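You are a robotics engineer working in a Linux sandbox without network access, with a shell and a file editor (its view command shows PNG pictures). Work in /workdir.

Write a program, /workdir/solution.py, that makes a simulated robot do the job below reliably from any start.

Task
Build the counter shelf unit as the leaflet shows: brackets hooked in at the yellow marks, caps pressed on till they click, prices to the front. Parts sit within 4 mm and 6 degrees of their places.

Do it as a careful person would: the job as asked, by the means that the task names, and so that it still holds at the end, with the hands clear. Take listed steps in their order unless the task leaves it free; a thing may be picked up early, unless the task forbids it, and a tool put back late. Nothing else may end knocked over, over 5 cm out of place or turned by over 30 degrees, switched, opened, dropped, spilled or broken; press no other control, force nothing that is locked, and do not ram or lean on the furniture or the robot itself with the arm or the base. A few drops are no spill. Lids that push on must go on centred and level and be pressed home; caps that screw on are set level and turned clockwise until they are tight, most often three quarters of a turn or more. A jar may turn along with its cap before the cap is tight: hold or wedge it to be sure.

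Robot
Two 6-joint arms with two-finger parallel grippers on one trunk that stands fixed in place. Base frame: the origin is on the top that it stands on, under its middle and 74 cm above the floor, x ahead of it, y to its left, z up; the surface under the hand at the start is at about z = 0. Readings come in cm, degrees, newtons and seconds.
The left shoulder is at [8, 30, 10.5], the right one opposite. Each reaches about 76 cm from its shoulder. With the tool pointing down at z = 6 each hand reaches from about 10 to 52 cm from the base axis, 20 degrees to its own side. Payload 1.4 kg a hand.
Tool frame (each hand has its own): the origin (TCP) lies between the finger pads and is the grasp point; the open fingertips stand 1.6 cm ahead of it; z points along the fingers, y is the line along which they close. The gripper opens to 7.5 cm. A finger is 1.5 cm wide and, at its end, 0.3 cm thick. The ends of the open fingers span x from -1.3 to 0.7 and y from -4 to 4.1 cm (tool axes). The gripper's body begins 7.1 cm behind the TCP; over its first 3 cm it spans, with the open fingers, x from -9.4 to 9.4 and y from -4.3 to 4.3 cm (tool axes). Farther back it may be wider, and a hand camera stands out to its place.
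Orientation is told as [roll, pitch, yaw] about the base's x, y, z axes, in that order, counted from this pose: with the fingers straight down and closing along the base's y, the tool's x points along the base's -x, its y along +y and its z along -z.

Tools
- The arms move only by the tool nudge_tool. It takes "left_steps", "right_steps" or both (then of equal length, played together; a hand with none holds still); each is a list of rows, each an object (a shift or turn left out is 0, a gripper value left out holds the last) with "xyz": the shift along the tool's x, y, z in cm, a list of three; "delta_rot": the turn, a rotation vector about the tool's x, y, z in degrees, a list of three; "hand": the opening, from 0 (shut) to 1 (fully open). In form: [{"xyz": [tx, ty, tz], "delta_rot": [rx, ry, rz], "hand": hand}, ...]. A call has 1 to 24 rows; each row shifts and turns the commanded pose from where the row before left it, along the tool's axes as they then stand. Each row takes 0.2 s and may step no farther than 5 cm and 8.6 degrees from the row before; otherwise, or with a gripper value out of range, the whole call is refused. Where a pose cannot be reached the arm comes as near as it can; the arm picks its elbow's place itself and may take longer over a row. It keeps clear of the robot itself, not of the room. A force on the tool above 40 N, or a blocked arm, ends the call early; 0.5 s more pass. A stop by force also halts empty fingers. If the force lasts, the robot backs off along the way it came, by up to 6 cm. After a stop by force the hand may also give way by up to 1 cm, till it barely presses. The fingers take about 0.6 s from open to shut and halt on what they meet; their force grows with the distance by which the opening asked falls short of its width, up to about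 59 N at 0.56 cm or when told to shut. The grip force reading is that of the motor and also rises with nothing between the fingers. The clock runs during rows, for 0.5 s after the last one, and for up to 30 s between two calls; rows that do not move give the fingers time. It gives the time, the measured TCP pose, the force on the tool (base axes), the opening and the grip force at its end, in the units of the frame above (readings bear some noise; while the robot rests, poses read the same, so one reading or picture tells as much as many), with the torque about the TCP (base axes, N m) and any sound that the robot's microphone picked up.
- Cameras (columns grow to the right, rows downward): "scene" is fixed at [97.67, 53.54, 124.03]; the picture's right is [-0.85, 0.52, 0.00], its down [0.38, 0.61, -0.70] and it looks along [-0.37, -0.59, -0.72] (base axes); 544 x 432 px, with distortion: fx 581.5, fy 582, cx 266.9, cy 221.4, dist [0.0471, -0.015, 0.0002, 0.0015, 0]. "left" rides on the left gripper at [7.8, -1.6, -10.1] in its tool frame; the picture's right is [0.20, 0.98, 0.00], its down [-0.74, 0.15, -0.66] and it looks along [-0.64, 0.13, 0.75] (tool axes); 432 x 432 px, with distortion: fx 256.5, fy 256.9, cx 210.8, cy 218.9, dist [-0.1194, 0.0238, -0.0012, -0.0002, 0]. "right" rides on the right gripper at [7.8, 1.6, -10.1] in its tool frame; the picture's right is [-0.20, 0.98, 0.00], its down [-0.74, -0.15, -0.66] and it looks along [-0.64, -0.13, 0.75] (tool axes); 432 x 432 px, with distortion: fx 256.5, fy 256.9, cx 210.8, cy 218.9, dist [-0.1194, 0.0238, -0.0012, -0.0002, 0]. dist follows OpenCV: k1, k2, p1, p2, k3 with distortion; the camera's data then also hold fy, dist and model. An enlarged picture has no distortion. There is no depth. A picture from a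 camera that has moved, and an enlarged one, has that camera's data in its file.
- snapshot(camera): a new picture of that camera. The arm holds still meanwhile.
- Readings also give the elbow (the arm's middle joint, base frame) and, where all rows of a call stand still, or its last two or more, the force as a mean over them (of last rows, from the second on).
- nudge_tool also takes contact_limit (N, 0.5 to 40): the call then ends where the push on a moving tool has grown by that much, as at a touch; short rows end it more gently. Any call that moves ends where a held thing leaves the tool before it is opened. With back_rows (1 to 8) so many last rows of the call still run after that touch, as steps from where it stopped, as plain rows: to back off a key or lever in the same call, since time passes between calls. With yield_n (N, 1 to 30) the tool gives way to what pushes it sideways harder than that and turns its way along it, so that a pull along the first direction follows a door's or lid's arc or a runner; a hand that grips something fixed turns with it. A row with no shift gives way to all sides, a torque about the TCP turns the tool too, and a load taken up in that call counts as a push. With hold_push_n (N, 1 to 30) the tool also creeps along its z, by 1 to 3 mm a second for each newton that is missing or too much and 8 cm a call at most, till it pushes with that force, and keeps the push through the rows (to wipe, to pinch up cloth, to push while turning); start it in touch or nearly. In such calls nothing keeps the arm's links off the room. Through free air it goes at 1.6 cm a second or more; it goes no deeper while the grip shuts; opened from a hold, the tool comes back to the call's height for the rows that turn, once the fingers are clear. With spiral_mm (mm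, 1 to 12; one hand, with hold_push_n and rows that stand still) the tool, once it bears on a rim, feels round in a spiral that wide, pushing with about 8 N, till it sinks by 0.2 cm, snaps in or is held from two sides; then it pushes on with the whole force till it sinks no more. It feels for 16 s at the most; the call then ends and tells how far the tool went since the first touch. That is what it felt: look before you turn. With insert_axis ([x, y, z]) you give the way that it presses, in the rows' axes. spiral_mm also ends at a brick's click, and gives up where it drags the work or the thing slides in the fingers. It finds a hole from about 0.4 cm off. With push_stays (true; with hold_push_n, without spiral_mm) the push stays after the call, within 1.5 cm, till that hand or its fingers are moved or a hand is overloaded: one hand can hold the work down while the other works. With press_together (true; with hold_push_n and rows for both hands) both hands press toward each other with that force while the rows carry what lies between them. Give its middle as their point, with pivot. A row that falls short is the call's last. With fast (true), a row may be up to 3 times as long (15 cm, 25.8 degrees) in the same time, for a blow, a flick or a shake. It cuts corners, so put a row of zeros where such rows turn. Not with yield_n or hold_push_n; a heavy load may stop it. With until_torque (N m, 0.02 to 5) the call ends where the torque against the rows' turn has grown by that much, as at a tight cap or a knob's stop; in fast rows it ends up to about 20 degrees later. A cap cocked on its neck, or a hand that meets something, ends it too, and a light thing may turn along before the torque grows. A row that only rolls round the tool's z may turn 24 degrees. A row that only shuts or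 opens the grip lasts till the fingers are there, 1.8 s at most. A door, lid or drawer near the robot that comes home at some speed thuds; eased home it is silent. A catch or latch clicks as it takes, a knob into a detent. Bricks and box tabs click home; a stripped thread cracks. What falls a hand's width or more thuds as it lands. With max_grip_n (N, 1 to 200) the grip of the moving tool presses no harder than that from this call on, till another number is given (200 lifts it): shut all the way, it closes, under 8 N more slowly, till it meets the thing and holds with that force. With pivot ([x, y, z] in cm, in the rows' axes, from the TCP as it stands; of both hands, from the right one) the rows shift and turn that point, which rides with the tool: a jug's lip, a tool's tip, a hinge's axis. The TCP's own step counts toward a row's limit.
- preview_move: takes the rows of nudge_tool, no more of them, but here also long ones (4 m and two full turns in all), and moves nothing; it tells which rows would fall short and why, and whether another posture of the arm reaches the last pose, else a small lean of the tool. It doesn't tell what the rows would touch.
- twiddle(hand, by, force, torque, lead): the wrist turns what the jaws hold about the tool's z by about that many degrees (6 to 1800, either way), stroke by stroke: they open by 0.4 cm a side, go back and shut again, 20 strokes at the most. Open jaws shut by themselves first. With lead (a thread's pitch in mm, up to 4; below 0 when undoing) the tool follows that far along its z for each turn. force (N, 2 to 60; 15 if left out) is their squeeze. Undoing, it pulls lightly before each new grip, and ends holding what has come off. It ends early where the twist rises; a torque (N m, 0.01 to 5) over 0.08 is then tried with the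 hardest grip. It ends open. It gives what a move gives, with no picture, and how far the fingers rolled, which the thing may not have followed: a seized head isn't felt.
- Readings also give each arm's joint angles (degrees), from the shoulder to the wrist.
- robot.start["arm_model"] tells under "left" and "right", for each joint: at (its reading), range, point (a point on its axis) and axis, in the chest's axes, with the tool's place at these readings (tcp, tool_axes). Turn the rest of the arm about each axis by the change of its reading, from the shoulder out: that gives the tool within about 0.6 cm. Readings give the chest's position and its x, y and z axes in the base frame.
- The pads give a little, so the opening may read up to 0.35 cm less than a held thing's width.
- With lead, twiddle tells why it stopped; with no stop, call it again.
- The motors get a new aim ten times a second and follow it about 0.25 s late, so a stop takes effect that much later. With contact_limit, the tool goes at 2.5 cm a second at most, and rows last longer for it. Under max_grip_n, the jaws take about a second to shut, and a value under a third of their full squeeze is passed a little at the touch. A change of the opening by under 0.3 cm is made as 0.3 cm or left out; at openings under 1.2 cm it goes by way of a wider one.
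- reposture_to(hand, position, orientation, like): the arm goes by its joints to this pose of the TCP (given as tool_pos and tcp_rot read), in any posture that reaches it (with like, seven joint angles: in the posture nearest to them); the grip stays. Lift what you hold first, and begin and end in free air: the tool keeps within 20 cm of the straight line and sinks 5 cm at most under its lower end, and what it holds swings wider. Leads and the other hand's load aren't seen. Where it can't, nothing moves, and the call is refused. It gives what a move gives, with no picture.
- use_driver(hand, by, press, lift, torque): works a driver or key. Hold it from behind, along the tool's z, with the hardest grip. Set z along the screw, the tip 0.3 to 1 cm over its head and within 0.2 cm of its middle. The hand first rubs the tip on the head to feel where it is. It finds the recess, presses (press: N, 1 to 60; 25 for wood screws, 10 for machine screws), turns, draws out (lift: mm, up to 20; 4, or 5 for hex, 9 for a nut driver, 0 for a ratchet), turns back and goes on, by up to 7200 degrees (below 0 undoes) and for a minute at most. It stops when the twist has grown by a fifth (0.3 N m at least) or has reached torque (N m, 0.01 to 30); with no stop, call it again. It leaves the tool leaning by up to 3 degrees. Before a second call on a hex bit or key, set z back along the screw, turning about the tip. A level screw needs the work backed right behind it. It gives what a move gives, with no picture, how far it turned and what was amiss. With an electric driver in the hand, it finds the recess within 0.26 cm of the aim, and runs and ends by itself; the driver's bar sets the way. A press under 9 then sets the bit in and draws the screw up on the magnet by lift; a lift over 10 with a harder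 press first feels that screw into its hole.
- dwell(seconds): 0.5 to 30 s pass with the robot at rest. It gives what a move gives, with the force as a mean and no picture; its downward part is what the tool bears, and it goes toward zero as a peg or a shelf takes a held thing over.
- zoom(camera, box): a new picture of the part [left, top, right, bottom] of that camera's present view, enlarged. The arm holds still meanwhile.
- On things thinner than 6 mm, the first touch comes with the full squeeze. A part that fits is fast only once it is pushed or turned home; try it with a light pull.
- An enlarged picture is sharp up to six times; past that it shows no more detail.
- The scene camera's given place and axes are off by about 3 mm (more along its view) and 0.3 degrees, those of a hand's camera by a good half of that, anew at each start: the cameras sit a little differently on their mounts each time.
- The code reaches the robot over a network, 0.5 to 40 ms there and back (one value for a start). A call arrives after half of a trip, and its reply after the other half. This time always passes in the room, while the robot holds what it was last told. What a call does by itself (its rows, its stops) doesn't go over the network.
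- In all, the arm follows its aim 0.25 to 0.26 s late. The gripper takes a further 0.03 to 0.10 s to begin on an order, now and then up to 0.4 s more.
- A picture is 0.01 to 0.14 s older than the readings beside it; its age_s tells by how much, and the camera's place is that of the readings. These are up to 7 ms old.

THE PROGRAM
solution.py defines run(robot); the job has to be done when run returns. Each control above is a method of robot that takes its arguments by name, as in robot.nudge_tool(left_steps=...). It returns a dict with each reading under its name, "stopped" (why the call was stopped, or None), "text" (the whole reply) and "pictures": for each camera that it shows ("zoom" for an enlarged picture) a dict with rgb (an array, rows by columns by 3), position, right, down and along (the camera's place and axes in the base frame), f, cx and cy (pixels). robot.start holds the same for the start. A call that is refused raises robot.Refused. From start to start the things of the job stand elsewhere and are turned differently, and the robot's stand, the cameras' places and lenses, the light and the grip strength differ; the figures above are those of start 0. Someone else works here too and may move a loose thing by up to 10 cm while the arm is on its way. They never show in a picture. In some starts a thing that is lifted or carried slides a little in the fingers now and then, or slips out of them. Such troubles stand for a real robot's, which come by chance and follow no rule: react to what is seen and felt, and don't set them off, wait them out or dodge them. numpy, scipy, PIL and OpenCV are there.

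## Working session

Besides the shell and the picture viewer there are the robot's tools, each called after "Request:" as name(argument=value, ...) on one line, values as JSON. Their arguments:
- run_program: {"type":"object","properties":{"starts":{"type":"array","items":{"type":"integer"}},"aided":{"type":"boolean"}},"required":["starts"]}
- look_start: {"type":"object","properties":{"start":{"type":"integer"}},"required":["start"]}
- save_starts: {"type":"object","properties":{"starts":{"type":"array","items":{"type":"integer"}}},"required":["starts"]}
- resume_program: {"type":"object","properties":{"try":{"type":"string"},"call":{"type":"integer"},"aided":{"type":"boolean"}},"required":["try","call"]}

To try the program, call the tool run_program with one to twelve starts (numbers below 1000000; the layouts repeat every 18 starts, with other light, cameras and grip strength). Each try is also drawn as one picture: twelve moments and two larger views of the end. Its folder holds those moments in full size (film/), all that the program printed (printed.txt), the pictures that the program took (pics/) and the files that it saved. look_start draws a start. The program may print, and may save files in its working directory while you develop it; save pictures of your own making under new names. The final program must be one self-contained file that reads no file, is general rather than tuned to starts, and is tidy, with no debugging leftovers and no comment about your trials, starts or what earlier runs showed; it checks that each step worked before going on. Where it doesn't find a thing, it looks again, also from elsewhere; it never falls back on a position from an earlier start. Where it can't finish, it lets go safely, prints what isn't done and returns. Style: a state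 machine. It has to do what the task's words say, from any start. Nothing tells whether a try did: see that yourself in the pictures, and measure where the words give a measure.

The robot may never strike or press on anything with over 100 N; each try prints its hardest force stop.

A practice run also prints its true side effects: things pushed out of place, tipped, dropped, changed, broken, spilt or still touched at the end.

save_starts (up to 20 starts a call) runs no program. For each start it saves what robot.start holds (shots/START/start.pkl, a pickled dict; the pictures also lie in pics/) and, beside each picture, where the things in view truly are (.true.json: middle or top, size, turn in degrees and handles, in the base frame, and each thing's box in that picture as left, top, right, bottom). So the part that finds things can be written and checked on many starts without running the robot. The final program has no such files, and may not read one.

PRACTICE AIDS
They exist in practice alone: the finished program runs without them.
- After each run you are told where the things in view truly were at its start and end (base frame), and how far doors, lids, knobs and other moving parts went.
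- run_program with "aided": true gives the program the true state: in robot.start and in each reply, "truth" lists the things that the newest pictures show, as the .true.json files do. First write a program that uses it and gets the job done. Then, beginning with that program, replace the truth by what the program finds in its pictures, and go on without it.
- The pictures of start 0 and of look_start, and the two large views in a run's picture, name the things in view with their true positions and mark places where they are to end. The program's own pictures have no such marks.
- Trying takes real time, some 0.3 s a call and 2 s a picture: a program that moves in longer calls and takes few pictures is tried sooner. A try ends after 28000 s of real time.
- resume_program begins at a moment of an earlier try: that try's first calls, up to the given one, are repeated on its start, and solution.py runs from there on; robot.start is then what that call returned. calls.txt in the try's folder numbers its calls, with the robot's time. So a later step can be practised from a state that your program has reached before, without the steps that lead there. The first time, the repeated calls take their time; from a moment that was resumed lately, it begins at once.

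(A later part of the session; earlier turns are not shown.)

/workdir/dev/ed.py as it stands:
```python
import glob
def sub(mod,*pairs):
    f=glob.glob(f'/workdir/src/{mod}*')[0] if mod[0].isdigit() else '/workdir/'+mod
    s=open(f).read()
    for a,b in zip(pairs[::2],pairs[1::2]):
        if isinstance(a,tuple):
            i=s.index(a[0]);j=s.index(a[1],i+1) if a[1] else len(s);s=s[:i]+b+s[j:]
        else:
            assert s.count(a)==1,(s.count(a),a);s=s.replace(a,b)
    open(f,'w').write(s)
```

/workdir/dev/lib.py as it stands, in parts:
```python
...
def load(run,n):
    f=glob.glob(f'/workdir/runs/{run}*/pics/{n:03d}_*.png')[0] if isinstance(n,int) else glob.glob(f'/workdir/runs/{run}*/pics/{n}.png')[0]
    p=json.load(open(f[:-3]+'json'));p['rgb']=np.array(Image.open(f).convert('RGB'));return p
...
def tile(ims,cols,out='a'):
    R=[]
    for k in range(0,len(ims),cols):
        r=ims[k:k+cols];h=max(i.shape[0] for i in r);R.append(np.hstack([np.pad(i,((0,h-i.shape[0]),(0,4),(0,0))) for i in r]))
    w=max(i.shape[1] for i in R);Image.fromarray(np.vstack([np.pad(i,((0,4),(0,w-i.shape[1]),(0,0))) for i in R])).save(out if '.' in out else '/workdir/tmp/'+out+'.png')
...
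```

Request:
resume_program(try="040_start12", call=724, aided=true)

```text
start 12: the program ran to its end; ended at 1469 s after 235 calls; force stops 0; side effects: none; picture: runs/041_start12/film.png
truly, at the start (base frame, cm): shelf unit base middle [22.8, -36.5, 2.6], turned 90.0 degrees; slotted upright middle [33.5, -1.8, 13.9], turned 90.0 degrees; slotted upright middle [23.5, -1.8, 13.9], turned 90.0 degrees; back panel middle [31.5, -18.9, 3.9], turned 180.0 degrees; back panel middle [31.5, -15.6, 3.9], turned 180.0 degrees; back panel middle [31.5, -12.3, 3.9], turned 180.0 degrees; shelf bracket middle [40.9, -48.2, 3.5], turned 90.0 degrees; shelf bracket middle [40.9, -44.0, 3.5], turned 90.0 degrees; small shelf middle [31.5, -71.7, 2.3], turned 180.0 degrees; price rail middle [31.5, -9.0, 1.7], turned -180.0 degrees; shelf bracket middle [40.9, -39.8, 3.5], turned 90.0 degrees; shelf bracket middle [40.9, -35.6, 3.5], turned 90.0 degrees; small shelf middle [31.5, -59.3, 2.3], turned -180.0 degrees; price rail middle [31.5, -5.8, 1.7], turned -180.0 degrees; post cap middle [42.9, -30.0, 1.3], turned 90.0 degrees; post cap middle [38.9, -25.5, 1.3], turned 90.0 degrees
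truly, at the end (base frame, cm): shelf unit base middle [15.0, -0.4, 2.6], turned 87.0 degrees; slotted upright middle [8.4, -11.0, 14.1], turned 87.0 degrees; slotted upright middle [9.5, 10.9, 14.1], turned 87.0 degrees; back panel middle [8.3, 0.0, 22.6], turned -93.0 degrees; back panel middle [8.1, 0.0, 8.6], turned -93.0 degrees; shelf bracket middle [15.9, 10.6, 20.5], turned 87.0 degrees; shelf bracket middle [14.8, -11.3, 20.5], turned 87.0 degrees; small shelf middle [15.7, -0.5, 11.6], turned 87.0 degrees; price rail middle [20.7, -0.8, 12.9], turned 87.0 degrees; shelf bracket middle [15.8, 10.6, 8.5], turned 87.0 degrees; shelf bracket middle [14.7, -11.3, 8.5], turned 87.0 degrees; small shelf middle [15.7, -0.4, 23.6], turned 87.0 degrees; price rail middle [20.7, -0.7, 24.9], turned 87.0 degrees; post cap middle [8.6, -11.0, 27.4], turned -93.0 degrees; post cap middle [9.7, 10.9, 27.4], turned -93.0 degrees; bracket holder middle [40.9, -36.5, 2.5], turned 90.0 degrees
```

```bash
cd /workdir && ./lg 041 | grep -v -E '^\s*(see|gl|grip)' | cut -c1-130
```

```text
/workdir/runs/041_start12
resumed /workdir/runs/040_start12/c724_26_seat.pkl 1103.5 1103.4
== 724 seat ['rail 1'] t1104
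    adv 725 F0.0 part 0.07 0.07 2.21 | -0.0 0.0 0.3
    adv 726 F0.0 part 0.03 -0.08 1.74 | -0.1 -0.0 0.2
    adv 727 F0.0 part -0.06 -0.03 0.99 | -0.1 -0.1 0.1
    adv 728 F0.0 part 0.05 -0.17 0.86 | -1.0 -0.5 0.1
    adv 729 F1.0 part 0.03 -0.00 0.82 | -0.2 -0.1 0.1
    adv 730 F2.0 part -0.03 -0.12 0.75 | -0.4 -0.2 0.0
    adv 731 F3.0 part -0.03 -0.08 0.73 | -0.4 -0.1 -0.0
    adv 732 F5.0 part -0.11 -0.10 0.71 | -0.3 0.0 -0.1
== 732 press ['rail 1'] t1123
    pre 733 F8.4 part -0.15 -0.20 0.55 | -1.1 -0.4 -0.0
    pre 734 F16.8 part -0.26 -0.05 0.06 | -0.3 0.5 0.1
    pre 735 F28.0 part -0.65 0.04 -0.37 | 0.2 1.7 -0.3
    pre 736 F0.0 part 0.06 -0.35 0.72 | -1.6 -0.7 0.0
== 736 release ['rail 1'] t1131
== 740 pick ['bracket 3'] t1135
  reach right bracket 3 [ 4.   0.  -0.8  0.   0.  10. ] [-20.  24.  89.  58.  -3. -21.]
== 751 bring ['bracket 3'] t1159
== 753 hand_over ['bracket 3'] t1159
  reach left bracket 3 [ 10.7    0.    -0.47  90.   180.   150.  ] [-44.  46.  58.   5.  24. -41.]
== 770 bring ['bracket 3'] t1185
== 772 offer ['bracket 3'] t1185
== 783 seat ['bracket 3'] t1196
    adv 784 F0.0 part 0.90 0.12 1.08 | -0.2 0.0 0.1
    adv 785 F0.0 part 0.25 0.02 0.85 | 0.1 0.2 0.0
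    adv 786 F0.0 part 0.13 -0.12 0.81 | 0.0 0.1 0.1
    adv 787 F1.0 part -0.22 -0.04 1.09 | -0.3 -0.2 -0.1
    adv 788 F0.0 part -0.15 0.00 0.67 | -0.2 -0.1 0.2
    adv 789 F0.0 part -0.12 -0.04 0.50 | -1.1 -0.9 0.1
    adv 790 F1.0 part -0.02 -0.06 0.22 | -0.5 -0.6 0.1
    adv 791 F0.0 part 0.08 -0.11 -0.02 | -0.2 -0.1 0.2
== 791 press ['bracket 3'] t1211
    pre 792 F1.8 part -0.09 -0.11 -0.03 | 0.3 0.5 -0.0
    pre 793 F3.6 part 0.03 -0.11 -0.10 | 0.8 1.0 0.1
    pre 794 F6.0 part -0.02 -0.08 -0.14 | 0.7 1.0 0.3
    pre 795 F0.0 part 0.04 0.05 -0.06 | 0.1 0.2 0.3
== 795 release ['bracket 3'] t1218
== 799 pick ['bracket 4'] t1222
  reach right bracket 4 [ 4.   0.  -0.8  0.   0.  30. ] [-30.  12. 108.  33. -15. -28.]
== 811 bring ['bracket 4'] t1246
== 813 hand_over ['bracket 4'] t1246
  reach left bracket 4 [  10.7     0.     -0.47   90.    180.   -150.  ] [-23.  14. 122. -34.  40. -61.]
== 829 bring ['bracket 4'] t1272
== 831 offer ['bracket 4'] t1272
== 843 seat ['bracket 4'] t1285
    adv 844 F0.0 part 1.02 0.18 0.98 | 0.0 -0.2 -0.2
    adv 845 F0.0 part 0.72 -0.01 1.09 | -0.0 -0.2 0.9
    adv 846 F0.0 part 0.28 -0.02 0.94 | 0.2 -0.1 0.6
    adv 847 F0.0 part -0.06 -0.01 0.91 | -0.0 -0.6 0.4
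    adv 848 F0.0 part 0.02 -0.03 0.44 | -0.2 0.1 0.5
    adv 849 F0.0 part 0.09 0.02 -0.01 | -0.2 -0.3 0.3
== 849 press ['bracket 4'] t1294
    pre 850 F1.8 part 0.14 -0.00 -0.11 | 0.4 1.0 0.7
    pre 851 F3.6 part 0.06 -0.01 -0.16 | 0.1 1.2 0.6
    pre 852 F6.0 part -0.00 -0.05 -0.15 | 0.3 1.4 0.6
    pre 853 F0.0 part 0.08 0.04 0.06 | -0.0 -0.6 0.6
== 853 release ['bracket 4'] t1303
== 857 pick ['shelf 2'] t1308
  reach right shelf 2 [  4.98  -4.     1.4    0.   270.    -5.  ] [-33.  40.  72.  73.   3. -34.]
== 870 bring ['shelf 2'] t1331
== 872 hand_over ['shelf 2'] t1331
  reach left shelf 2 [  4.98   6.     1.4    0.   270.    65.  ] [-51.  28. 101. -30.  -0.  60.]
== 887 bring ['shelf 2'] t1357
== 889 offer ['shelf 2'] t1357
== 909 seat ['shelf 2'] t1382
    adv 910 F0.0 part 0.14 0.03 1.05 | -0.0 0.1 0.1
    adv 911 F0.0 part -0.00 -0.04 0.39 | 0.1 0.1 -0.1
    adv 912 F0.0 part -0.02 -0.10 0.36 | -0.6 -0.3 0.3
    adv 913 F1.0 part -0.10 0.01 0.29 | 0.2 0.7 -0.0
    adv 914 F2.0 part -0.18 -0.02 0.10 | 0.1 0.9 0.1
== 914 press ['shelf 2'] t1394
    pre 915 F0.6 part -0.14 -0.05 0.16 | -0.2 0.7 0.2
    pre 916 F1.2 part -0.17 -0.04 0.13 | -0.0 0.9 0.2
    pre 917 F2.0 part -0.09 -0.02 0.08 | -0.2 1.2 0.5
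    pre 918 F0.0 part -0.12 -0.06 0.20 | -0.1 0.5 0.1
== 918 release ['shelf 2'] t1401
== 922 pick ['rail 2'] t1405
  reach left rail 2 [  0.    0.   -0.2   0.  270.   35. ] [-49.  40.  73.  45. -28. -50.]
== 933 bring ['rail 2'] t1423
== 935 offer ['rail 2'] t1423
== 942 seat ['rail 2'] t1432
    adv 943 F0.0 part 0.04 -0.02 2.37 | 0.1 -0.1 -0.1
    adv 944 F0.0 part 0.12 0.02 2.04 | 0.1 0.1 -0.0
    adv 945 F0.0 part 0.03 0.00 1.70 | 0.0 0.1 0.0
    adv 946 F0.0 part 0.05 -0.05 1.13 | 0.2 0.3 -0.0
    adv 947 F0.0 part 0.03 -0.07 0.97 | -1.0 -0.6 -0.0
    adv 948 F1.0 part 0.13 0.01 0.89 | -0.1 0.2 -0.0
    adv 949 F2.0 part 0.13 -0.02 0.83 | -0.4 -0.1 -0.1
    adv 950 F3.0 part 0.11 -0.19 0.80 | -0.3 0.1 -0.1
    adv 951 F5.0 part 0.15 -0.10 0.74 | -0.5 -0.2 -0.0
== 951 press ['rail 2'] t1455
    pre 952 F8.4 part 0.15 -0.06 0.64 | -1.3 -0.9 0.0
    pre 953 F16.8 part 0.06 -0.10 0.42 | -0.9 -0.3 -0.1
    pre 954 F28.0 part -0.05 -0.15 -0.26 | -0.0 0.6 -0.4
    pre 955 F0.0 part 0.10 -0.28 0.82 | -1.8 -1.2 -0.1
== 955 release ['rail 2'] t1465
```

View /workdir/runs/041_start12/film.png

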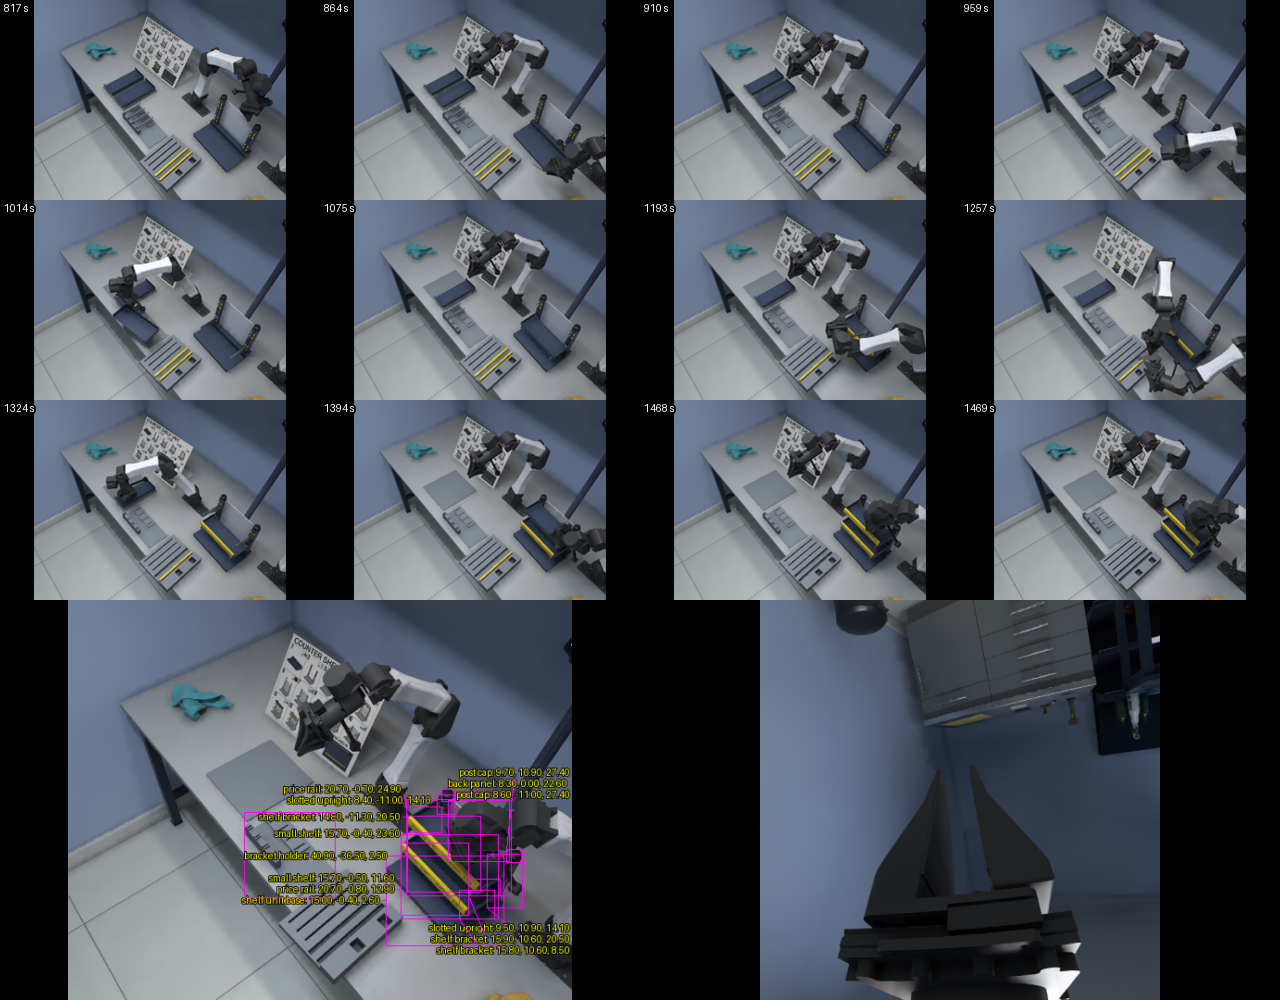

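```bash
cd /workdir && ls runs/041_start12/v9[3-6]* runs/041_start12/v740*; ./v 041 740 942 959
```

```text
runs/041_start12/v740.jpg
runs/041_start12/v930.jpg
runs/041_start12/v935.jpg
runs/041_start12/v938.jpg
runs/041_start12/v942.jpg
runs/041_start12/v959.jpg
```

View /workdir/tmp/a.png

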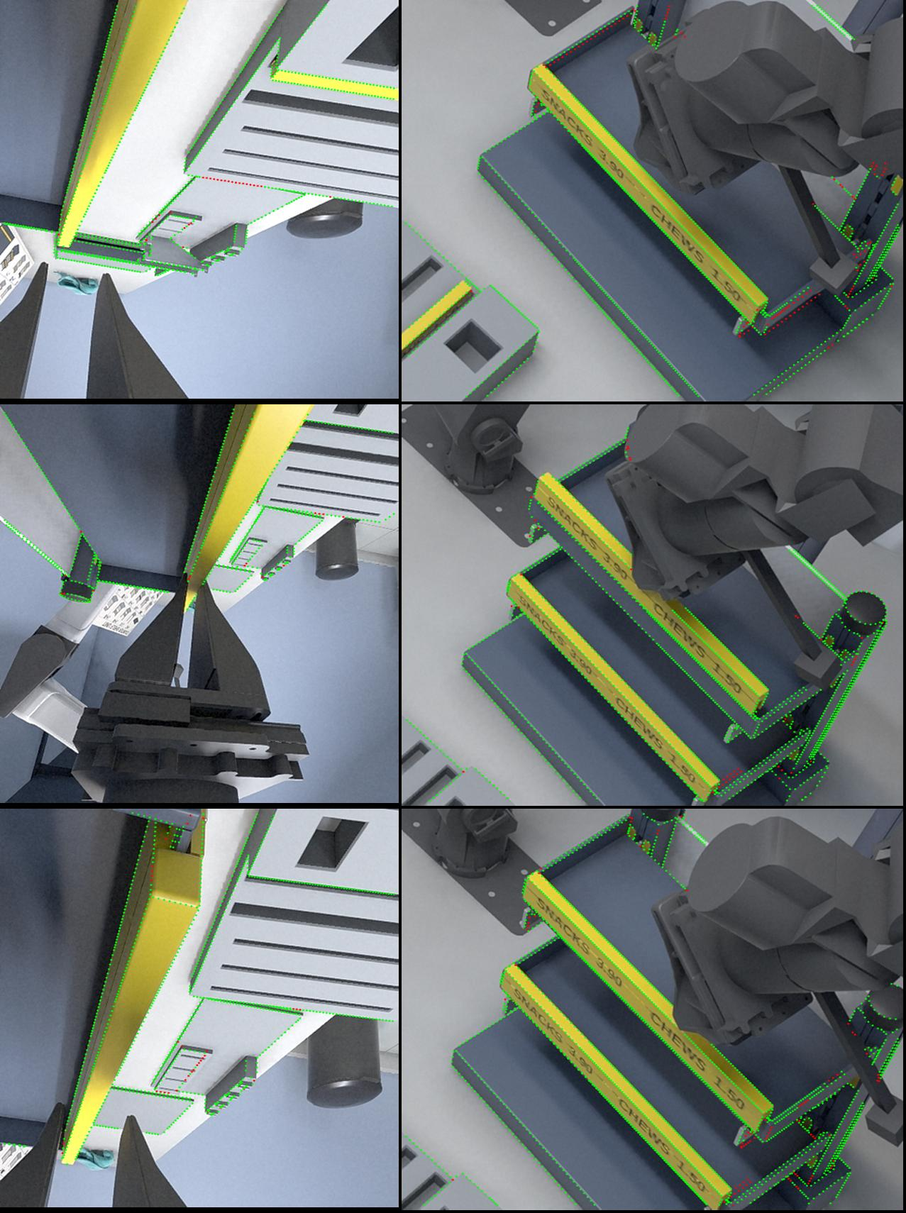

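```bash
cd /workdir && ls runs/041_start12/pics | tail -n 6; python - <<'E'
from PIL import Image
import glob
f=sorted(glob.glob('runs/041_start12/pics/*.png'))[-2]
im=Image.open(f);print(f,im.size)
w=im.width
im.crop((int(w*.3),0,int(w*.6),int(w*.3))).resize((600,600),Image.LANCZOS).save('tmp/a.png')
E
cat dev/aid.py; cat dev/lib.py; cat dev/mock.py; ls shots | head -50 | tr '\n' ' '
```

```text
995_zoom.json
995_zoom.png
998_zoom.json
998_zoom.png
999_zoom.json
999_zoom.png
runs/041_start12/pics/998_zoom.png (432, 432)
# development only: a world from the true places
from lib import *
KIND={'shelf unit base':'base','slotted upright':'upright','back panel':'panel','shelf bracket':'bracket','small shelf':'shelf','price rail':'rail','post cap':'cap'}
def truth_things(start):
    out=[]
    for c in ('scene','left','right'):
        for t in json.load(open(f'/workdir/shots/{start%18}/pics/000_{c}.true.json'))['things']:
            if t['name'] in KIND and not any(u['centre']==t['centre'] for u in out): out.append(t)
    return out
LEAF=[(-1.7,1.9,-1.6),(0,.7,-.5),(-3.3,-1.9,-.7),(1.4,-.5,-.1),(1,-.8,-1.1),(1.1,-1.8,-.2),(-1,2,-3.5),(-1.1,.3,1.2),(3.2,-.6,-1),(1.1,-1.6,1.4),(-2.5,2,-1.9),(-1.3,.6,.3),(-2.6,2.5,4),(-3.1,1.9,-6.7),(-1,-1.1,-2.6),(-1.6,2.9,2.5),(-3,.4,-.5),(-4.3,-1.9,-5.4)]
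def from_truth(w,start):
    T={}
    for t in truth_things(start): T.setdefault(KIND[t['name']],[]).append(at(*t['centre'][:2])@turn(2,t['yaw']-90))
    for k in T: T[k].sort(key=lambda M:-M[1,3])
    w.put('base',T['base'][0],spread(0,.3,.05,0))
    w.put('rack',T['panel'][-1]@turn(2,-90)@at(0,9),spread(0,.3,.1,0))
    w.put('tray',T['bracket'][-1]@at(-5,11.35),spread(0,.3,.1,0))
    for n,(par,H) in HOMES.items(): w.put(n,H,spread(1,.3,.05,.02),par)
    w.put('board',T['shelf'][1]@turn(2,-90)@at(0,6.2) if abs(yaw_of(T['shelf'][1])-90)<4 else T['shelf'][0]@turn(2,-90)@at(0,-6.2),spread(0,1,.4,0))
    for k,M in enumerate(T['shelf']): w.put(f'shelf {k+1}',inv(w.pose('board'))@M@at(z=1.45),spread(0.2,1,.4,0.1),'board')
    for k,M in enumerate((T.get('cap',[])*2)[:2]): w.put(f'cap {k+1}',inv(w.pose('tray'))@M@at(z=.5),spread(0,0,.1,0),'tray')
    K=w.pose('rack')@at(-8.7,-26.6);K=at(*K[:2,3])
    for n,M in dict(leaflet=K@at(-9.5,-36)@at(*LEAF[start%18][:2])@turn(2,LEAF[start%18][2]),pole=at(),cloth=K@at(10,62),wall=K@at(-52),**{'mount '+h:flat(mount(h)) for h in SIDE}).items(): w.put(n,M,np.zeros(6))
def kit(w): return [n for n in w.things() if kind_of(n) not in ('leaflet','pole','cloth','wall','mount')]
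def lookq(rig,h,space,tgt,dist,rng,n=3000,margin=7,clear=4):
    d=unit(rng.normal(size=(n,3)));d[:,2]=np.abs(d[:,2]);eye=tgt+d*dist
    x=unit(np.cross(d,rng.normal(size=(n,3))));T=np.tile(np.eye(4),(n,1,1));T[:,:3,0]=x;T[:,:3,2]=-d;T[:,:3,1]=np.cross(-d,x);T[:,:3,3]=eye
    q=posture(T@turn(0,-20)@inv(HAND_CAMERA[h]),h);q=q[joint_margin(q)>margin][:200]
    if len(q): q=q[space.clearance(q,clear)>=clear]
    return q
def which(robot):
    p=robot.start['pictures']['scene']['position']
    return min(range(18),key=lambda s:norm(p-pickle.load(open(f'/workdir/shots/{s}/start.pkl','rb'))['pictures']['scene']['position']))
def world(st):
    s=pickle.load(open(f'/workdir/shots/{st}/start.pkl','rb'));w=Rig(type('R',(),{'start':s})).world;from_truth(w,st);return w
def poly(name,T):
    s=shape_of(name);return carry(T,[(s.low[0],s.low[1],0),(s.high[0],s.low[1],0),(s.high[0],s.high[1],0),(s.low[0],s.high[1],0)])[:,:2]
def draw(w,name='',s=3,way=()):
    im=np.full((75*s,120*s,3),255,np.uint8)
    px=lambda P:np.c_[(25-P[:,1])*s,(65-P[:,0])*s].astype(np.int32)
    for T in way: cv2.polylines(im,[px(poly('base',T))],True,(200,200,255),1,cv2.LINE_AA)
    for n in w.things():
        if n not in('wall','cloth'): cv2.polylines(im,[px(poly(n,w.pose(n)))],True,(0,0,200) if n=='base' else (0,0,0),1,cv2.LINE_AA)
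    cv2.fillPoly(im,[px(carry(w.pose('base'),[(-7.5,-12.4,0),(-4.9,-12.4,0),(-4.9,12.4,0),(-7.5,12.4,0)]))],(0,0,200));cv2.putText(im,name,(5,15),0,.45,(200,0,0))
    return im
def xyy(T): return '(%.1f %.1f %.1f)'%(T[0,3],T[1,3],yaw_of(T))
def wrench(rig,h): return np.r_[rig.reply[h+'_contact_force'],rig.reply[h+'_ft_torque']]
def why(w,h,T,opening,ignore=()):
    s=Space(w,h,opening,ignore,alone=True);q=posture(T,h);c,r=place_balls(s.balls,link_poses(q,h))
    lab=[(k,tuple(b[:3].round(1).tolist())) for k,B in s.balls.items() for b in B]
    o=sorted((round(float((d:=shape_of(n).distance(carry(inv(w.pose(n)),c))-r).min()),2),n,lab[d.argmin()]) for n in w.things() if n not in ignore and w.parent[n]!=h)
    return q.round(),round(float(joint_margin(q))),o[:2]
def built(st,upto,site=None):
    S={}
    for c in 'abcd': S.update(pickle.load(open(f'/workdir/tmp/site{c}.pkl','rb')))
    w=world(st);site=S[st][0] if site is None else site;sh=shifts_needed(w,site[None])[0];w.value['base']=site
    for (n,d),s in zip(ASIDE.items(),sh): w.value[n]=w.value[n]@at(*np.multiply(d,min(s,4)))
    for name in STEPS:
        if name==upto: break
        w.value[name],w.parent[name]=way_of(w,name)[-1],None
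    return w
import os
os.environ.setdefault('OMP_NUM_THREADS','1');os.environ.setdefault('OPENBLAS_NUM_THREADS','1')
import glob,json,pickle,time
for _f in sorted(glob.glob('/workdir/src/*.py')):
    exec(compile(open(_f).read(),_f,'exec'))
    if _f.endswith('20_shape.py') and not os.path.exists('/workdir/src/25_parts.py'): exec(compile(open('/workdir/dev/cad.py').read(),'/workdir/dev/cad.py','exec'))
from PIL import Image
np.set_printoptions(precision=2,suppress=True,linewidth=170)
def campose(p): return axes_pose(p['position'],p['right'],p['down'],p['along'])
def load(run,n):
    f=glob.glob(f'/workdir/runs/{run}*/pics/{n:03d}_*.png')[0] if isinstance(n,int) else glob.glob(f'/workdir/runs/{run}*/pics/{n}.png')[0]
    p=json.load(open(f[:-3]+'json'));p['rgb']=np.array(Image.open(f).convert('RGB'));return p
def overlay(w,v,names=None,s=1.5,gamma=0.7,balls=False,spacing=4):
    im=cv2.resize((255*(v.rgb/255.)**gamma).astype(np.uint8),None,fx=s,fy=s,interpolation=cv2.INTER_CUBIC)
    o=Outline(w,v,names or w.things(),spacing)
    if len(o.points):
        pl,we=v.steps_across(o.pixels,o.normals,4);ok=(we*np.exp(-.5*(pl/o.blur[:,None])**2)).max(1)>0.15
        for p,k in zip(o.pixels,ok): cv2.circle(im,tuple(((p+.5)*s*16-8).astype(int).tolist()),12,(0,255,0) if k else (255,0,0),-1,cv2.LINE_AA,4)
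    if balls:
        for h in w.joints:
            c,r=place_balls(arm_balls(h,w.opening[h]),link_poses(w.true_joints(h,w.joints[h]),h));c=carry(inv(w.pose(v.camera)),c)
            for x,rr in zip(c,r):
                if x[2]>rr+2:
                    a=unit(np.cross(x,(0,1,0.)));b=unit(np.cross(x,a));t=np.linspace(0,6.283,24)[:,None]
                    cv2.polylines(im,[(v.pixels(x+rr*(a*np.cos(t)+b*np.sin(t)))*s).astype(np.int32)],True,(255,255,0),1,cv2.LINE_AA)
    return im
def tile(ims,cols,out='a'):
    R=[]
    for k in range(0,len(ims),cols):
        r=ims[k:k+cols];h=max(i.shape[0] for i in r);R.append(np.hstack([np.pad(i,((0,h-i.shape[0]),(0,4),(0,0))) for i in r]))
    w=max(i.shape[1] for i in R);Image.fromarray(np.vstack([np.pad(i,((0,4),(0,w-i.shape[1]),(0,0))) for i in R])).save(out if '.' in out else '/workdir/tmp/'+out+'.png')
def short(res): return ' '.join('%s:%d/%.2f'%(k.replace(' ',''),*v) for k,v in res.items() if v[0])
# development only: the plan run through without physics or pictures
import sys,lib,traceback
from aid import *
lib.fit=lambda w,v,names,**k:1.
class Mock(Job):
    rows=0
    def anchor(s,h,q): s.world.joints[h]=s.order[h]=q
    def play(s,h,P): s.rows+=len(P)+2.5;s.world.joints[h]=s.order[h]=np.clip(P[-1]-s.sag[h]-COMPLIANCE*np.degrees(s.push[h]@joint_twists(link_poses(s.aim,h))),LOW,HIGH)
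    def drive(s,h,path,*a,**k): s.aim=path[-1];return Job.drive(s,h,path,*a,**k)
    def grip(s,h,o): s.world.opening[h]=o
    def take_hold(s,h,name,g): s.world.opening[h]=GRASPS[kind_of(name)].width(g)
    def zoom(s,*a,**k): s.pics+=1
    snapshot=zoom
    def align(s,*a,**k): return True
    def find_kit(s): from_truth(s.world,s.st)
if __name__=='__main__':
  for st in map(int,sys.argv[1:]):
    job=Mock(type('R',(),{'start':pickle.load(open(f'/workdir/shots/{st}/start.pkl','rb')),'Refused':KeyError}));job.st=st;job.pics=0;state=job.survey;t=time.process_time();log=''
    while state:
        log+={'pick':' '+''.join(x[0] for x in ''.join(job.todo[:1]).split()),'hand_over':'+','move_base':'M','clear_way':'C'}.get(state.__name__,'')
        try: state=state()
        except Trouble as e: log+=f' {state.__name__}: {e}';pickle.dump(job.world,open('/workdir/tmp/mock%d.pkl'%st,'wb'));break
    print(st,log,'| %.0f s, %d pics, cpu %.0f'%(job.rows*.2,job.pics,time.process_time()-t),flush=True)
0 1 10 11 12 13 14 15 16 17 2 3 4 5 6 7 8 9 
```

View /workdir/tmp/a.png

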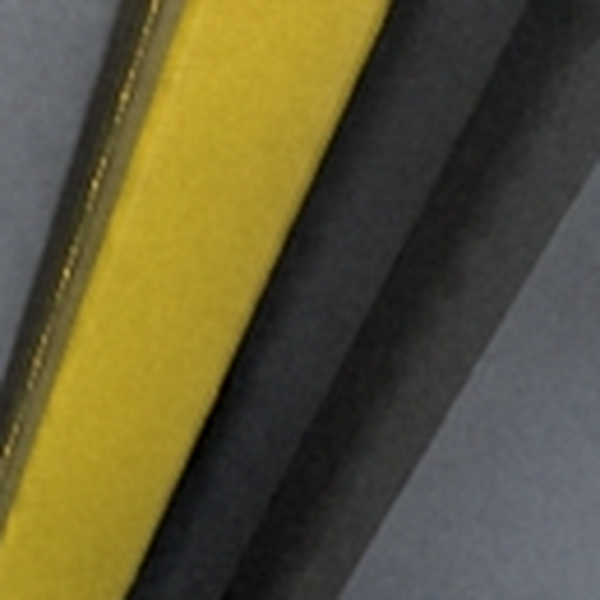

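```bash
cd /workdir && python - <<'E'
from PIL import Image
import glob,os
f=sorted(glob.glob('runs/041_start12/pics/*.png'),key=lambda x:int(os.path.basename(x).split('_')[0]))[-2]
im=Image.open(f);print(f,im.size)
w=im.width
im.crop((int(w*.3),0,int(w*.6),int(w*.3))).point(lambda v:255*(v/255)**.6).resize((450,450),Image.LANCZOS).save('tmp/a.png')
E
```

```text
runs/041_start12/pics/1032_zoom.png (432, 432)
```

View /workdir/tmp/a.png

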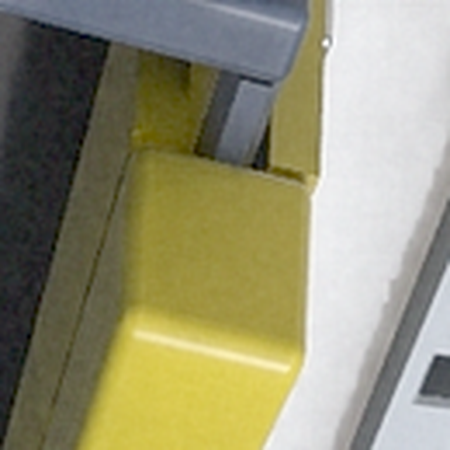

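```bash
cd /workdir && python - <<'E'
import sys;sys.path.insert(0,'dev')
from ed import sub
sub('80',"(0, 1, 2, 3, 5)) > 0.6 + 0.4 * name.startswith('rail'):","(0, 1, 2, 3, 5)) > 0.6:","'rail': 28","'rail': 8")
sub('70',"(4.98, 0, 2.7)","(4.98, 0, 3.35)","[(5.6, 0, 1.6), (5.3, 0, 0)]","[(5.55, 0, 1.6), (5.33, 0, 0)]")
E
for d in runs/*; do echo -n "$(basename $d):$(ls $d/pics 2>/dev/null| grep -c png) "; done; echo; ls runs/015*/pics | tr '\n' ' '
```

```text
002_start1:3 003_start3:13 004_start2:7 005_start2:38 006_start0:10 007_start12:10 008_start0:4 009_start2:143 009_start3:143 009_start5:143 009_start9:11 010_start5:20 011_start0:19 012_start0:32 013_start0:3 014_start0:3 015_start0:3 015_start13:3 015_start3:3 016_start1:8 016_start12:8 017_start12:19 018_start12:23 019_start12:0 020_start3:3 021_start12:23 022_start12:3 023_start12:4 024_start12:4 025_start12:9 026_start12:1 027_start12:4 028_start12:9 029_start12:1 030_start12:4 031_start12:4 032_start12:0 033_start12:12 034_start12:260 035_start12:30 036_start12:1 037_start12:0 038_start12:1 039_start12:93 040_start12:59 041_start12:68 
runs/015_start0/pics: 000_left.json 000_left.png 000_right.json 000_right.png 000_scene.json 000_scene.png  runs/015_start13/pics: 000_left.json 000_left.png 000_right.json 000_right.png 000_scene.json 000_scene.png  runs/015_start3/pics: 000_left.json 000_left.png 000_right.json 000_right.png 000_scene.json 000_scene.png 
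```

```bash
cd /workdir && ./sol "first=test,stop=lambda j,s:True" "
def test(job):
    w=job.world
    for hand in SIDE:
        job.anchor(hand, w.joints[hand] + (0, -6, 0, 0, 0, 0))
        job.drive(hand, [REST[hand] * (0, 1, 1, 1, 1, 1), REST[hand]])
    P=[job.robot.snapshot(camera='scene')['pictures']['scene']]
    for i in range(3):
        for j in range(3):
            P.append(job.robot.zoom(camera='scene',box=[i*176,j*140,i*176+191,j*140+151])['pictures']['zoom'])
    pickle.dump((job.robot.start,job.reply,P),open('mosaic.pk','wb'))
"
```

```text
(no output)
```

Request:
run_program(starts=[19,21,24,27,35], aided=true)

```text
start 19: the program ran to its end; ended at 9 s after 14 calls; force stops 0; side effects: none; picture: runs/042_start19/film.png
truly, at the start (base frame, cm): shelf unit base middle [25.8, -36.4, 2.6], turned -1.0 degrees; slotted upright middle [43.5, -2.3, 13.9], turned 91.0 degrees; slotted upright middle [33.5, -2.4, 13.9], turned 91.0 degrees; back panel middle [41.7, -19.4, 3.9], turned -179.0 degrees; back panel middle [41.7, -16.1, 3.9], turned -179.0 degrees; back panel middle [41.6, -12.8, 3.9], turned -179.0 degrees; shelf bracket middle [50.0, -48.5, 3.5], turned 88.0 degrees; shelf bracket middle [50.1, -44.3, 3.5], turned 88.0 degrees; small shelf middle [41.5, -71.7, 2.3], turned 180.0 degrees; price rail middle [41.6, -9.5, 1.7], turned -179.0 degrees; shelf bracket middle [50.3, -40.1, 3.5], turned 88.0 degrees; shelf bracket middle [50.4, -35.9, 3.5], turned 88.0 degrees; small shelf middle [41.5, -59.3, 2.3], turned -180.0 degrees; price rail middle [41.6, -6.3, 1.7], turned -179.0 degrees; post cap middle [52.6, -30.4, 1.3], turned 88.0 degrees; post cap middle [48.8, -25.7, 1.3], turned 88.0 degrees
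truly, at the end (base frame, cm): shelf unit base middle [25.8, -36.4, 2.6], turned -1.0 degrees; slotted upright middle [43.5, -2.3, 13.9], turned 91.0 degrees; slotted upright middle [33.5, -2.4, 13.9], turned 91.0 degrees; back panel middle [41.7, -19.4, 3.9], turned -179.0 degrees; back panel middle [41.7, -16.1, 3.9], turned -179.0 degrees; back panel middle [41.6, -12.8, 3.9], turned -179.0 degrees; shelf bracket middle [50.0, -48.5, 3.5], turned 88.0 degrees; shelf bracket middle [50.1, -44.3, 3.5], turned 88.0 degrees; small shelf middle [41.5, -71.7, 2.3], turned 180.0 degrees; price rail middle [41.6, -9.5, 1.7], turned -179.0 degrees; shelf bracket middle [50.3, -40.1, 3.5], turned 88.0 degrees; shelf bracket middle [50.4, -35.9, 3.5], turned 88.0 degrees; small shelf middle [41.5, -59.3, 2.3], turned -180.0 degrees; price rail middle [41.6, -6.3, 1.7], turned -179.0 degrees; post cap middle [52.6, -30.4, 1.3], turned 88.0 degrees; post cap middle [48.8, -25.7, 1.3], turned 88.0 degrees

start 21: the program ran to its end; ended at 8 s after 14 calls; force stops 0; side effects: none; picture: runs/042_start21/film.png
truly, at the start (base frame, cm): shelf unit base middle [22.8, -41.5, 2.6], turned 90.0 degrees; slotted upright middle [33.5, -6.8, 13.9], turned 90.0 degrees; slotted upright middle [23.5, -6.8, 13.9], turned 90.0 degrees; back panel middle [31.5, -23.9, 3.9], turned 180.0 degrees; back panel middle [31.5, -20.6, 3.9], turned 180.0 degrees; back panel middle [31.5, -17.3, 3.9], turned 180.0 degrees; shelf bracket middle [40.9, -53.2, 3.5], turned 90.0 degrees; shelf bracket middle [40.9, -49.0, 3.5], turned 90.0 degrees; small shelf middle [31.5, -76.7, 2.3], turned 180.0 degrees; price rail middle [31.5, -14.0, 1.7], turned -180.0 degrees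; shelf bracket middle [40.9, -44.8, 3.5], turned 90.0 degrees; shelf bracket middle [40.9, -40.6, 3.5], turned 90.0 degrees; small shelf middle [31.5, -64.3, 2.3], turned -180.0 degrees; price rail middle [31.5, -10.8, 1.7], turned -180.0 degrees; post cap middle [34.8, -35.4, 1.3], turned -147.0 degrees; post cap middle [40.7, -29.4, 1.3], turned 137.0 degrees
truly, at the end (base frame, cm): shelf unit base middle [22.8, -41.5, 2.6], turned 90.0 degrees; slotted upright middle [33.5, -6.8, 13.9], turned 90.0 degrees; slotted upright middle [23.5, -6.8, 13.9], turned 90.0 degrees; back panel middle [31.5, -23.9, 3.9], turned 180.0 degrees; back panel middle [31.5, -20.6, 3.9], turned 180.0 degrees; back panel middle [31.5, -17.3, 3.9], turned 180.0 degrees; shelf bracket middle [40.9, -53.2, 3.5], turned 90.0 degrees; shelf bracket middle [40.9, -49.0, 3.5], turned 90.0 degrees; small shelf middle [31.5, -76.7, 2.3], turned 180.0 degrees; price rail middle [31.5, -14.0, 1.7], turned -180.0 degrees; shelf bracket middle [40.9, -44.8, 3.5], turned 90.0 degrees; shelf bracket middle [40.9, -40.6, 3.5], turned 90.0 degrees; small shelf middle [31.5, -64.3, 2.3], turned -180.0 degrees; price rail middle [31.5, -10.8, 1.7], turned -180.0 degrees; post cap middle [34.8, -35.4, 1.3], turned -147.0 degrees; post cap middle [40.7, -29.4, 1.3], turned 137.0 degrees

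start 24: the program ran to its end; ended at 8 s after 14 calls; force stops 0; side effects: none; picture: runs/042_start24/film.png
truly, at the start (base frame, cm): shelf unit base middle [23.8, -36.1, 2.6], turned 91.0 degrees; slotted upright middle [33.5, -1.8, 13.9], turned 90.0 degrees; slotted upright middle [23.5, -1.8, 13.9], turned 90.0 degrees; back panel middle [31.5, -18.9, 3.9], turned 180.0 degrees; back panel middle [31.5, -15.6, 3.9], turned 180.0 degrees; back panel middle [31.5, -12.3, 3.9], turned 180.0 degrees; shelf bracket middle [40.9, -48.2, 3.5], turned 90.0 degrees; shelf bracket middle [40.9, -44.0, 3.5], turned 90.0 degrees; small shelf middle [31.6, -73.0, 2.3], turned 173.0 degrees; price rail middle [31.5, -9.0, 1.7], turned -180.0 degrees; shelf bracket middle [40.9, -39.8, 3.5], turned 90.0 degrees; shelf bracket middle [40.9, -35.6, 3.5], turned 90.0 degrees; small shelf middle [31.5, -59.3, 2.3], turned -180.0 degrees; price rail middle [31.5, -5.8, 1.7], turned -180.0 degrees; post cap middle [37.5, -31.6, 1.3], turned -19.0 degrees; post cap middle [38.9, -25.5, 1.3], turned 90.0 degrees
truly, at the end (base frame, cm): shelf unit base middle [23.8, -36.1, 2.6], turned 91.0 degrees; slotted upright middle [33.5, -1.8, 13.9], turned 90.0 degrees; slotted upright middle [23.5, -1.8, 13.9], turned 90.0 degrees; back panel middle [31.5, -18.9, 3.9], turned 180.0 degrees; back panel middle [31.5, -15.6, 3.9], turned 180.0 degrees; back panel middle [31.5, -12.3, 3.9], turned 180.0 degrees; shelf bracket middle [40.9, -48.2, 3.5], turned 90.0 degrees; shelf bracket middle [40.9, -44.0, 3.5], turned 90.0 degrees; small shelf middle [31.6, -73.0, 2.3], turned 173.0 degrees; price rail middle [31.5, -9.0, 1.7], turned -180.0 degrees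; shelf bracket middle [40.9, -39.8, 3.5], turned 90.0 degrees; shelf bracket middle [40.9, -35.6, 3.5], turned 90.0 degrees; small shelf middle [31.5, -59.3, 2.3], turned -180.0 degrees; price rail middle [31.5, -5.8, 1.7], turned -180.0 degrees; post cap middle [37.5, -31.6, 1.3], turned -19.0 degrees; post cap middle [38.9, -25.5, 1.3], turned 90.0 degrees

start 27: the program ran to its end; ended at 8 s after 14 calls; force stops 0; side effects: none; picture: runs/042_start27/film.png
truly, at the start (base frame, cm): shelf unit base middle [27.8, -21.5, 2.6], turned 90.0 degrees; slotted upright middle [38.5, 13.2, 13.9], turned 90.0 degrees; slotted upright middle [28.5, 13.2, 13.9], turned 90.0 degrees; back panel middle [36.5, -3.9, 3.9], turned 180.0 degrees; back panel middle [36.5, -0.6, 3.9], turned 180.0 degrees; back panel middle [36.5, 2.7, 3.9], turned 180.0 degrees; shelf bracket middle [45.9, -33.2, 3.5], turned 90.0 degrees; shelf bracket middle [45.9, -29.0, 3.5], turned 90.0 degrees; small shelf middle [36.5, -56.7, 2.3], turned 180.0 degrees; price rail middle [36.5, 6.0, 1.7], turned -180.0 degrees; shelf bracket middle [45.9, -24.8, 3.5], turned 90.0 degrees; shelf bracket middle [45.9, -20.6, 3.5], turned 90.0 degrees; small shelf middle [36.5, -44.3, 2.3], turned -180.0 degrees; price rail middle [36.5, 9.2, 1.7], turned -180.0 degrees; post cap middle [41.4, -15.5, 1.3], turned -101.0 degrees; post cap middle [43.9, -10.5, 1.3], turned 90.0 degrees
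truly, at the end (base frame, cm): shelf unit base middle [27.8, -21.5, 2.6], turned 90.0 degrees; slotted upright middle [38.5, 13.2, 13.9], turned 90.0 degrees; slotted upright middle [28.5, 13.2, 13.9], turned 90.0 degrees; back panel middle [36.5, -3.9, 3.9], turned 180.0 degrees; back panel middle [36.5, -0.6, 3.9], turned 180.0 degrees; back panel middle [36.5, 2.7, 3.9], turned 180.0 degrees; shelf bracket middle [45.9, -33.2, 3.5], turned 90.0 degrees; shelf bracket middle [45.9, -29.0, 3.5], turned 90.0 degrees; small shelf middle [36.5, -56.7, 2.3], turned 180.0 degrees; price rail middle [36.5, 6.0, 1.7], turned -180.0 degrees; shelf bracket middle [45.9, -24.8, 3.5], turned 90.0 degrees; shelf bracket middle [45.9, -20.6, 3.5], turned 90.0 degrees; small shelf middle [36.5, -44.3, 2.3], turned -180.0 degrees; price rail middle [36.5, 9.2, 1.7], turned -180.0 degrees; post cap middle [41.4, -15.5, 1.3], turned -101.0 degrees; post cap middle [43.9, -10.5, 1.3], turned 90.0 degrees

start 35: the program ran to its end; ended at 8 s after 14 calls; force stops 0; side effects: none; picture: runs/042_start35/film.png
truly, at the start (base frame, cm): shelf unit base middle [27.8, -36.5, 2.6], turned 90.0 degrees; slotted upright middle [40.0, -2.3, 13.9], turned 90.0 degrees; slotted upright middle [30.0, -2.3, 13.9], turned 90.0 degrees; back panel middle [38.0, -19.4, 3.9], turned 180.0 degrees; back panel middle [38.0, -16.1, 3.9], turned 180.0 degrees; back panel middle [38.0, -12.8, 3.9], turned 180.0 degrees; shelf bracket middle [45.9, -48.2, 3.5], turned 90.0 degrees; shelf bracket middle [45.9, -44.0, 3.5], turned 90.0 degrees; small shelf middle [36.5, -71.7, 2.3], turned 180.0 degrees; price rail middle [38.0, -9.5, 1.7], turned 180.0 degrees; shelf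 bracket middle [45.9, -39.8, 3.5], turned 90.0 degrees; shelf bracket middle [45.9, -35.6, 3.5], turned 90.0 degrees; small shelf middle [36.5, -59.3, 2.3], turned -180.0 degrees; price rail middle [38.0, -6.3, 1.7], turned 180.0 degrees; post cap middle [39.9, -30.6, 1.3], turned -20.0 degrees; post cap middle [45.0, -26.2, 1.3], turned -68.0 degrees
truly, at the end (base frame, cm): shelf unit base middle [27.8, -36.5, 2.6], turned 90.0 degrees; slotted upright middle [40.0, -2.3, 13.9], turned 90.0 degrees; slotted upright middle [30.0, -2.3, 13.9], turned 90.0 degrees; back panel middle [38.0, -19.4, 3.9], turned 180.0 degrees; back panel middle [38.0, -16.1, 3.9], turned 180.0 degrees; back panel middle [38.0, -12.8, 3.9], turned 180.0 degrees; shelf bracket middle [45.9, -48.2, 3.5], turned 90.0 degrees; shelf bracket middle [45.9, -44.0, 3.5], turned 90.0 degrees; small shelf middle [36.5, -71.7, 2.3], turned 180.0 degrees; price rail middle [38.0, -9.5, 1.7], turned 180.0 degrees; shelf bracket middle [45.9, -39.8, 3.5], turned 90.0 degrees; shelf bracket middle [45.9, -35.6, 3.5], turned 90.0 degrees; small shelf middle [36.5, -59.3, 2.3], turned -180.0 degrees; price rail middle [38.0, -6.3, 1.7], turned 180.0 degrees; post cap middle [39.9, -30.6, 1.3], turned -20.0 degrees; post cap middle [45.0, -26.2, 1.3], turned -68.0 degrees
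```

```bash
cd /workdir && python - <<'E'
import sys;sys.path.insert(0,'dev')
from aid import *
ims=[]
for s in (19,21,24,27):
    st,rep,P=pickle.load(open(f'runs/042_start{s}/mosaic.pk','rb'));ims.append(P[0]['rgb'])
    print(s,np.round(P[0]['position']),[ (round(p['f']),round(p['cx']),round(p['cy']),p['rgb'].shape) for p in P[:3]], np.round(P[0]['along'],3),np.round(P[1]['along'],3))
tile(ims,2)
E
```

```text
19 [101. -97.  72.] [(431, 267, 221, (432, 544, 3)), (1247, 761, 634, (435, 544, 3)), (1247, 762, 235, (435, 544, 3))] [-0.62  0.5  -0.6 ] [-0.62  0.5  -0.6 ]
21 [  62. -105.   98.] [(479, 267, 221, (432, 544, 3)), (1382, 761, 634, (435, 544, 3)), (1384, 763, 234, (435, 544, 3))] [-0.32  0.51 -0.8 ] [-0.32  0.51 -0.8 ]
24 [121.  65. 151.] [(582, 267, 221, (432, 544, 3)), (1671, 761, 632, (435, 544, 3)), (1672, 762, 234, (435, 544, 3))] [-0.47 -0.53 -0.7 ] [-0.47 -0.53 -0.7 ]
27 [111. -93. 112.] [(582, 267, 221, (432, 544, 3)), (1671, 761, 632, (435, 544, 3)), (1672, 762, 234, (435, 544, 3))] [-0.55  0.45 -0.71] [-0.55  0.45 -0.71]
```

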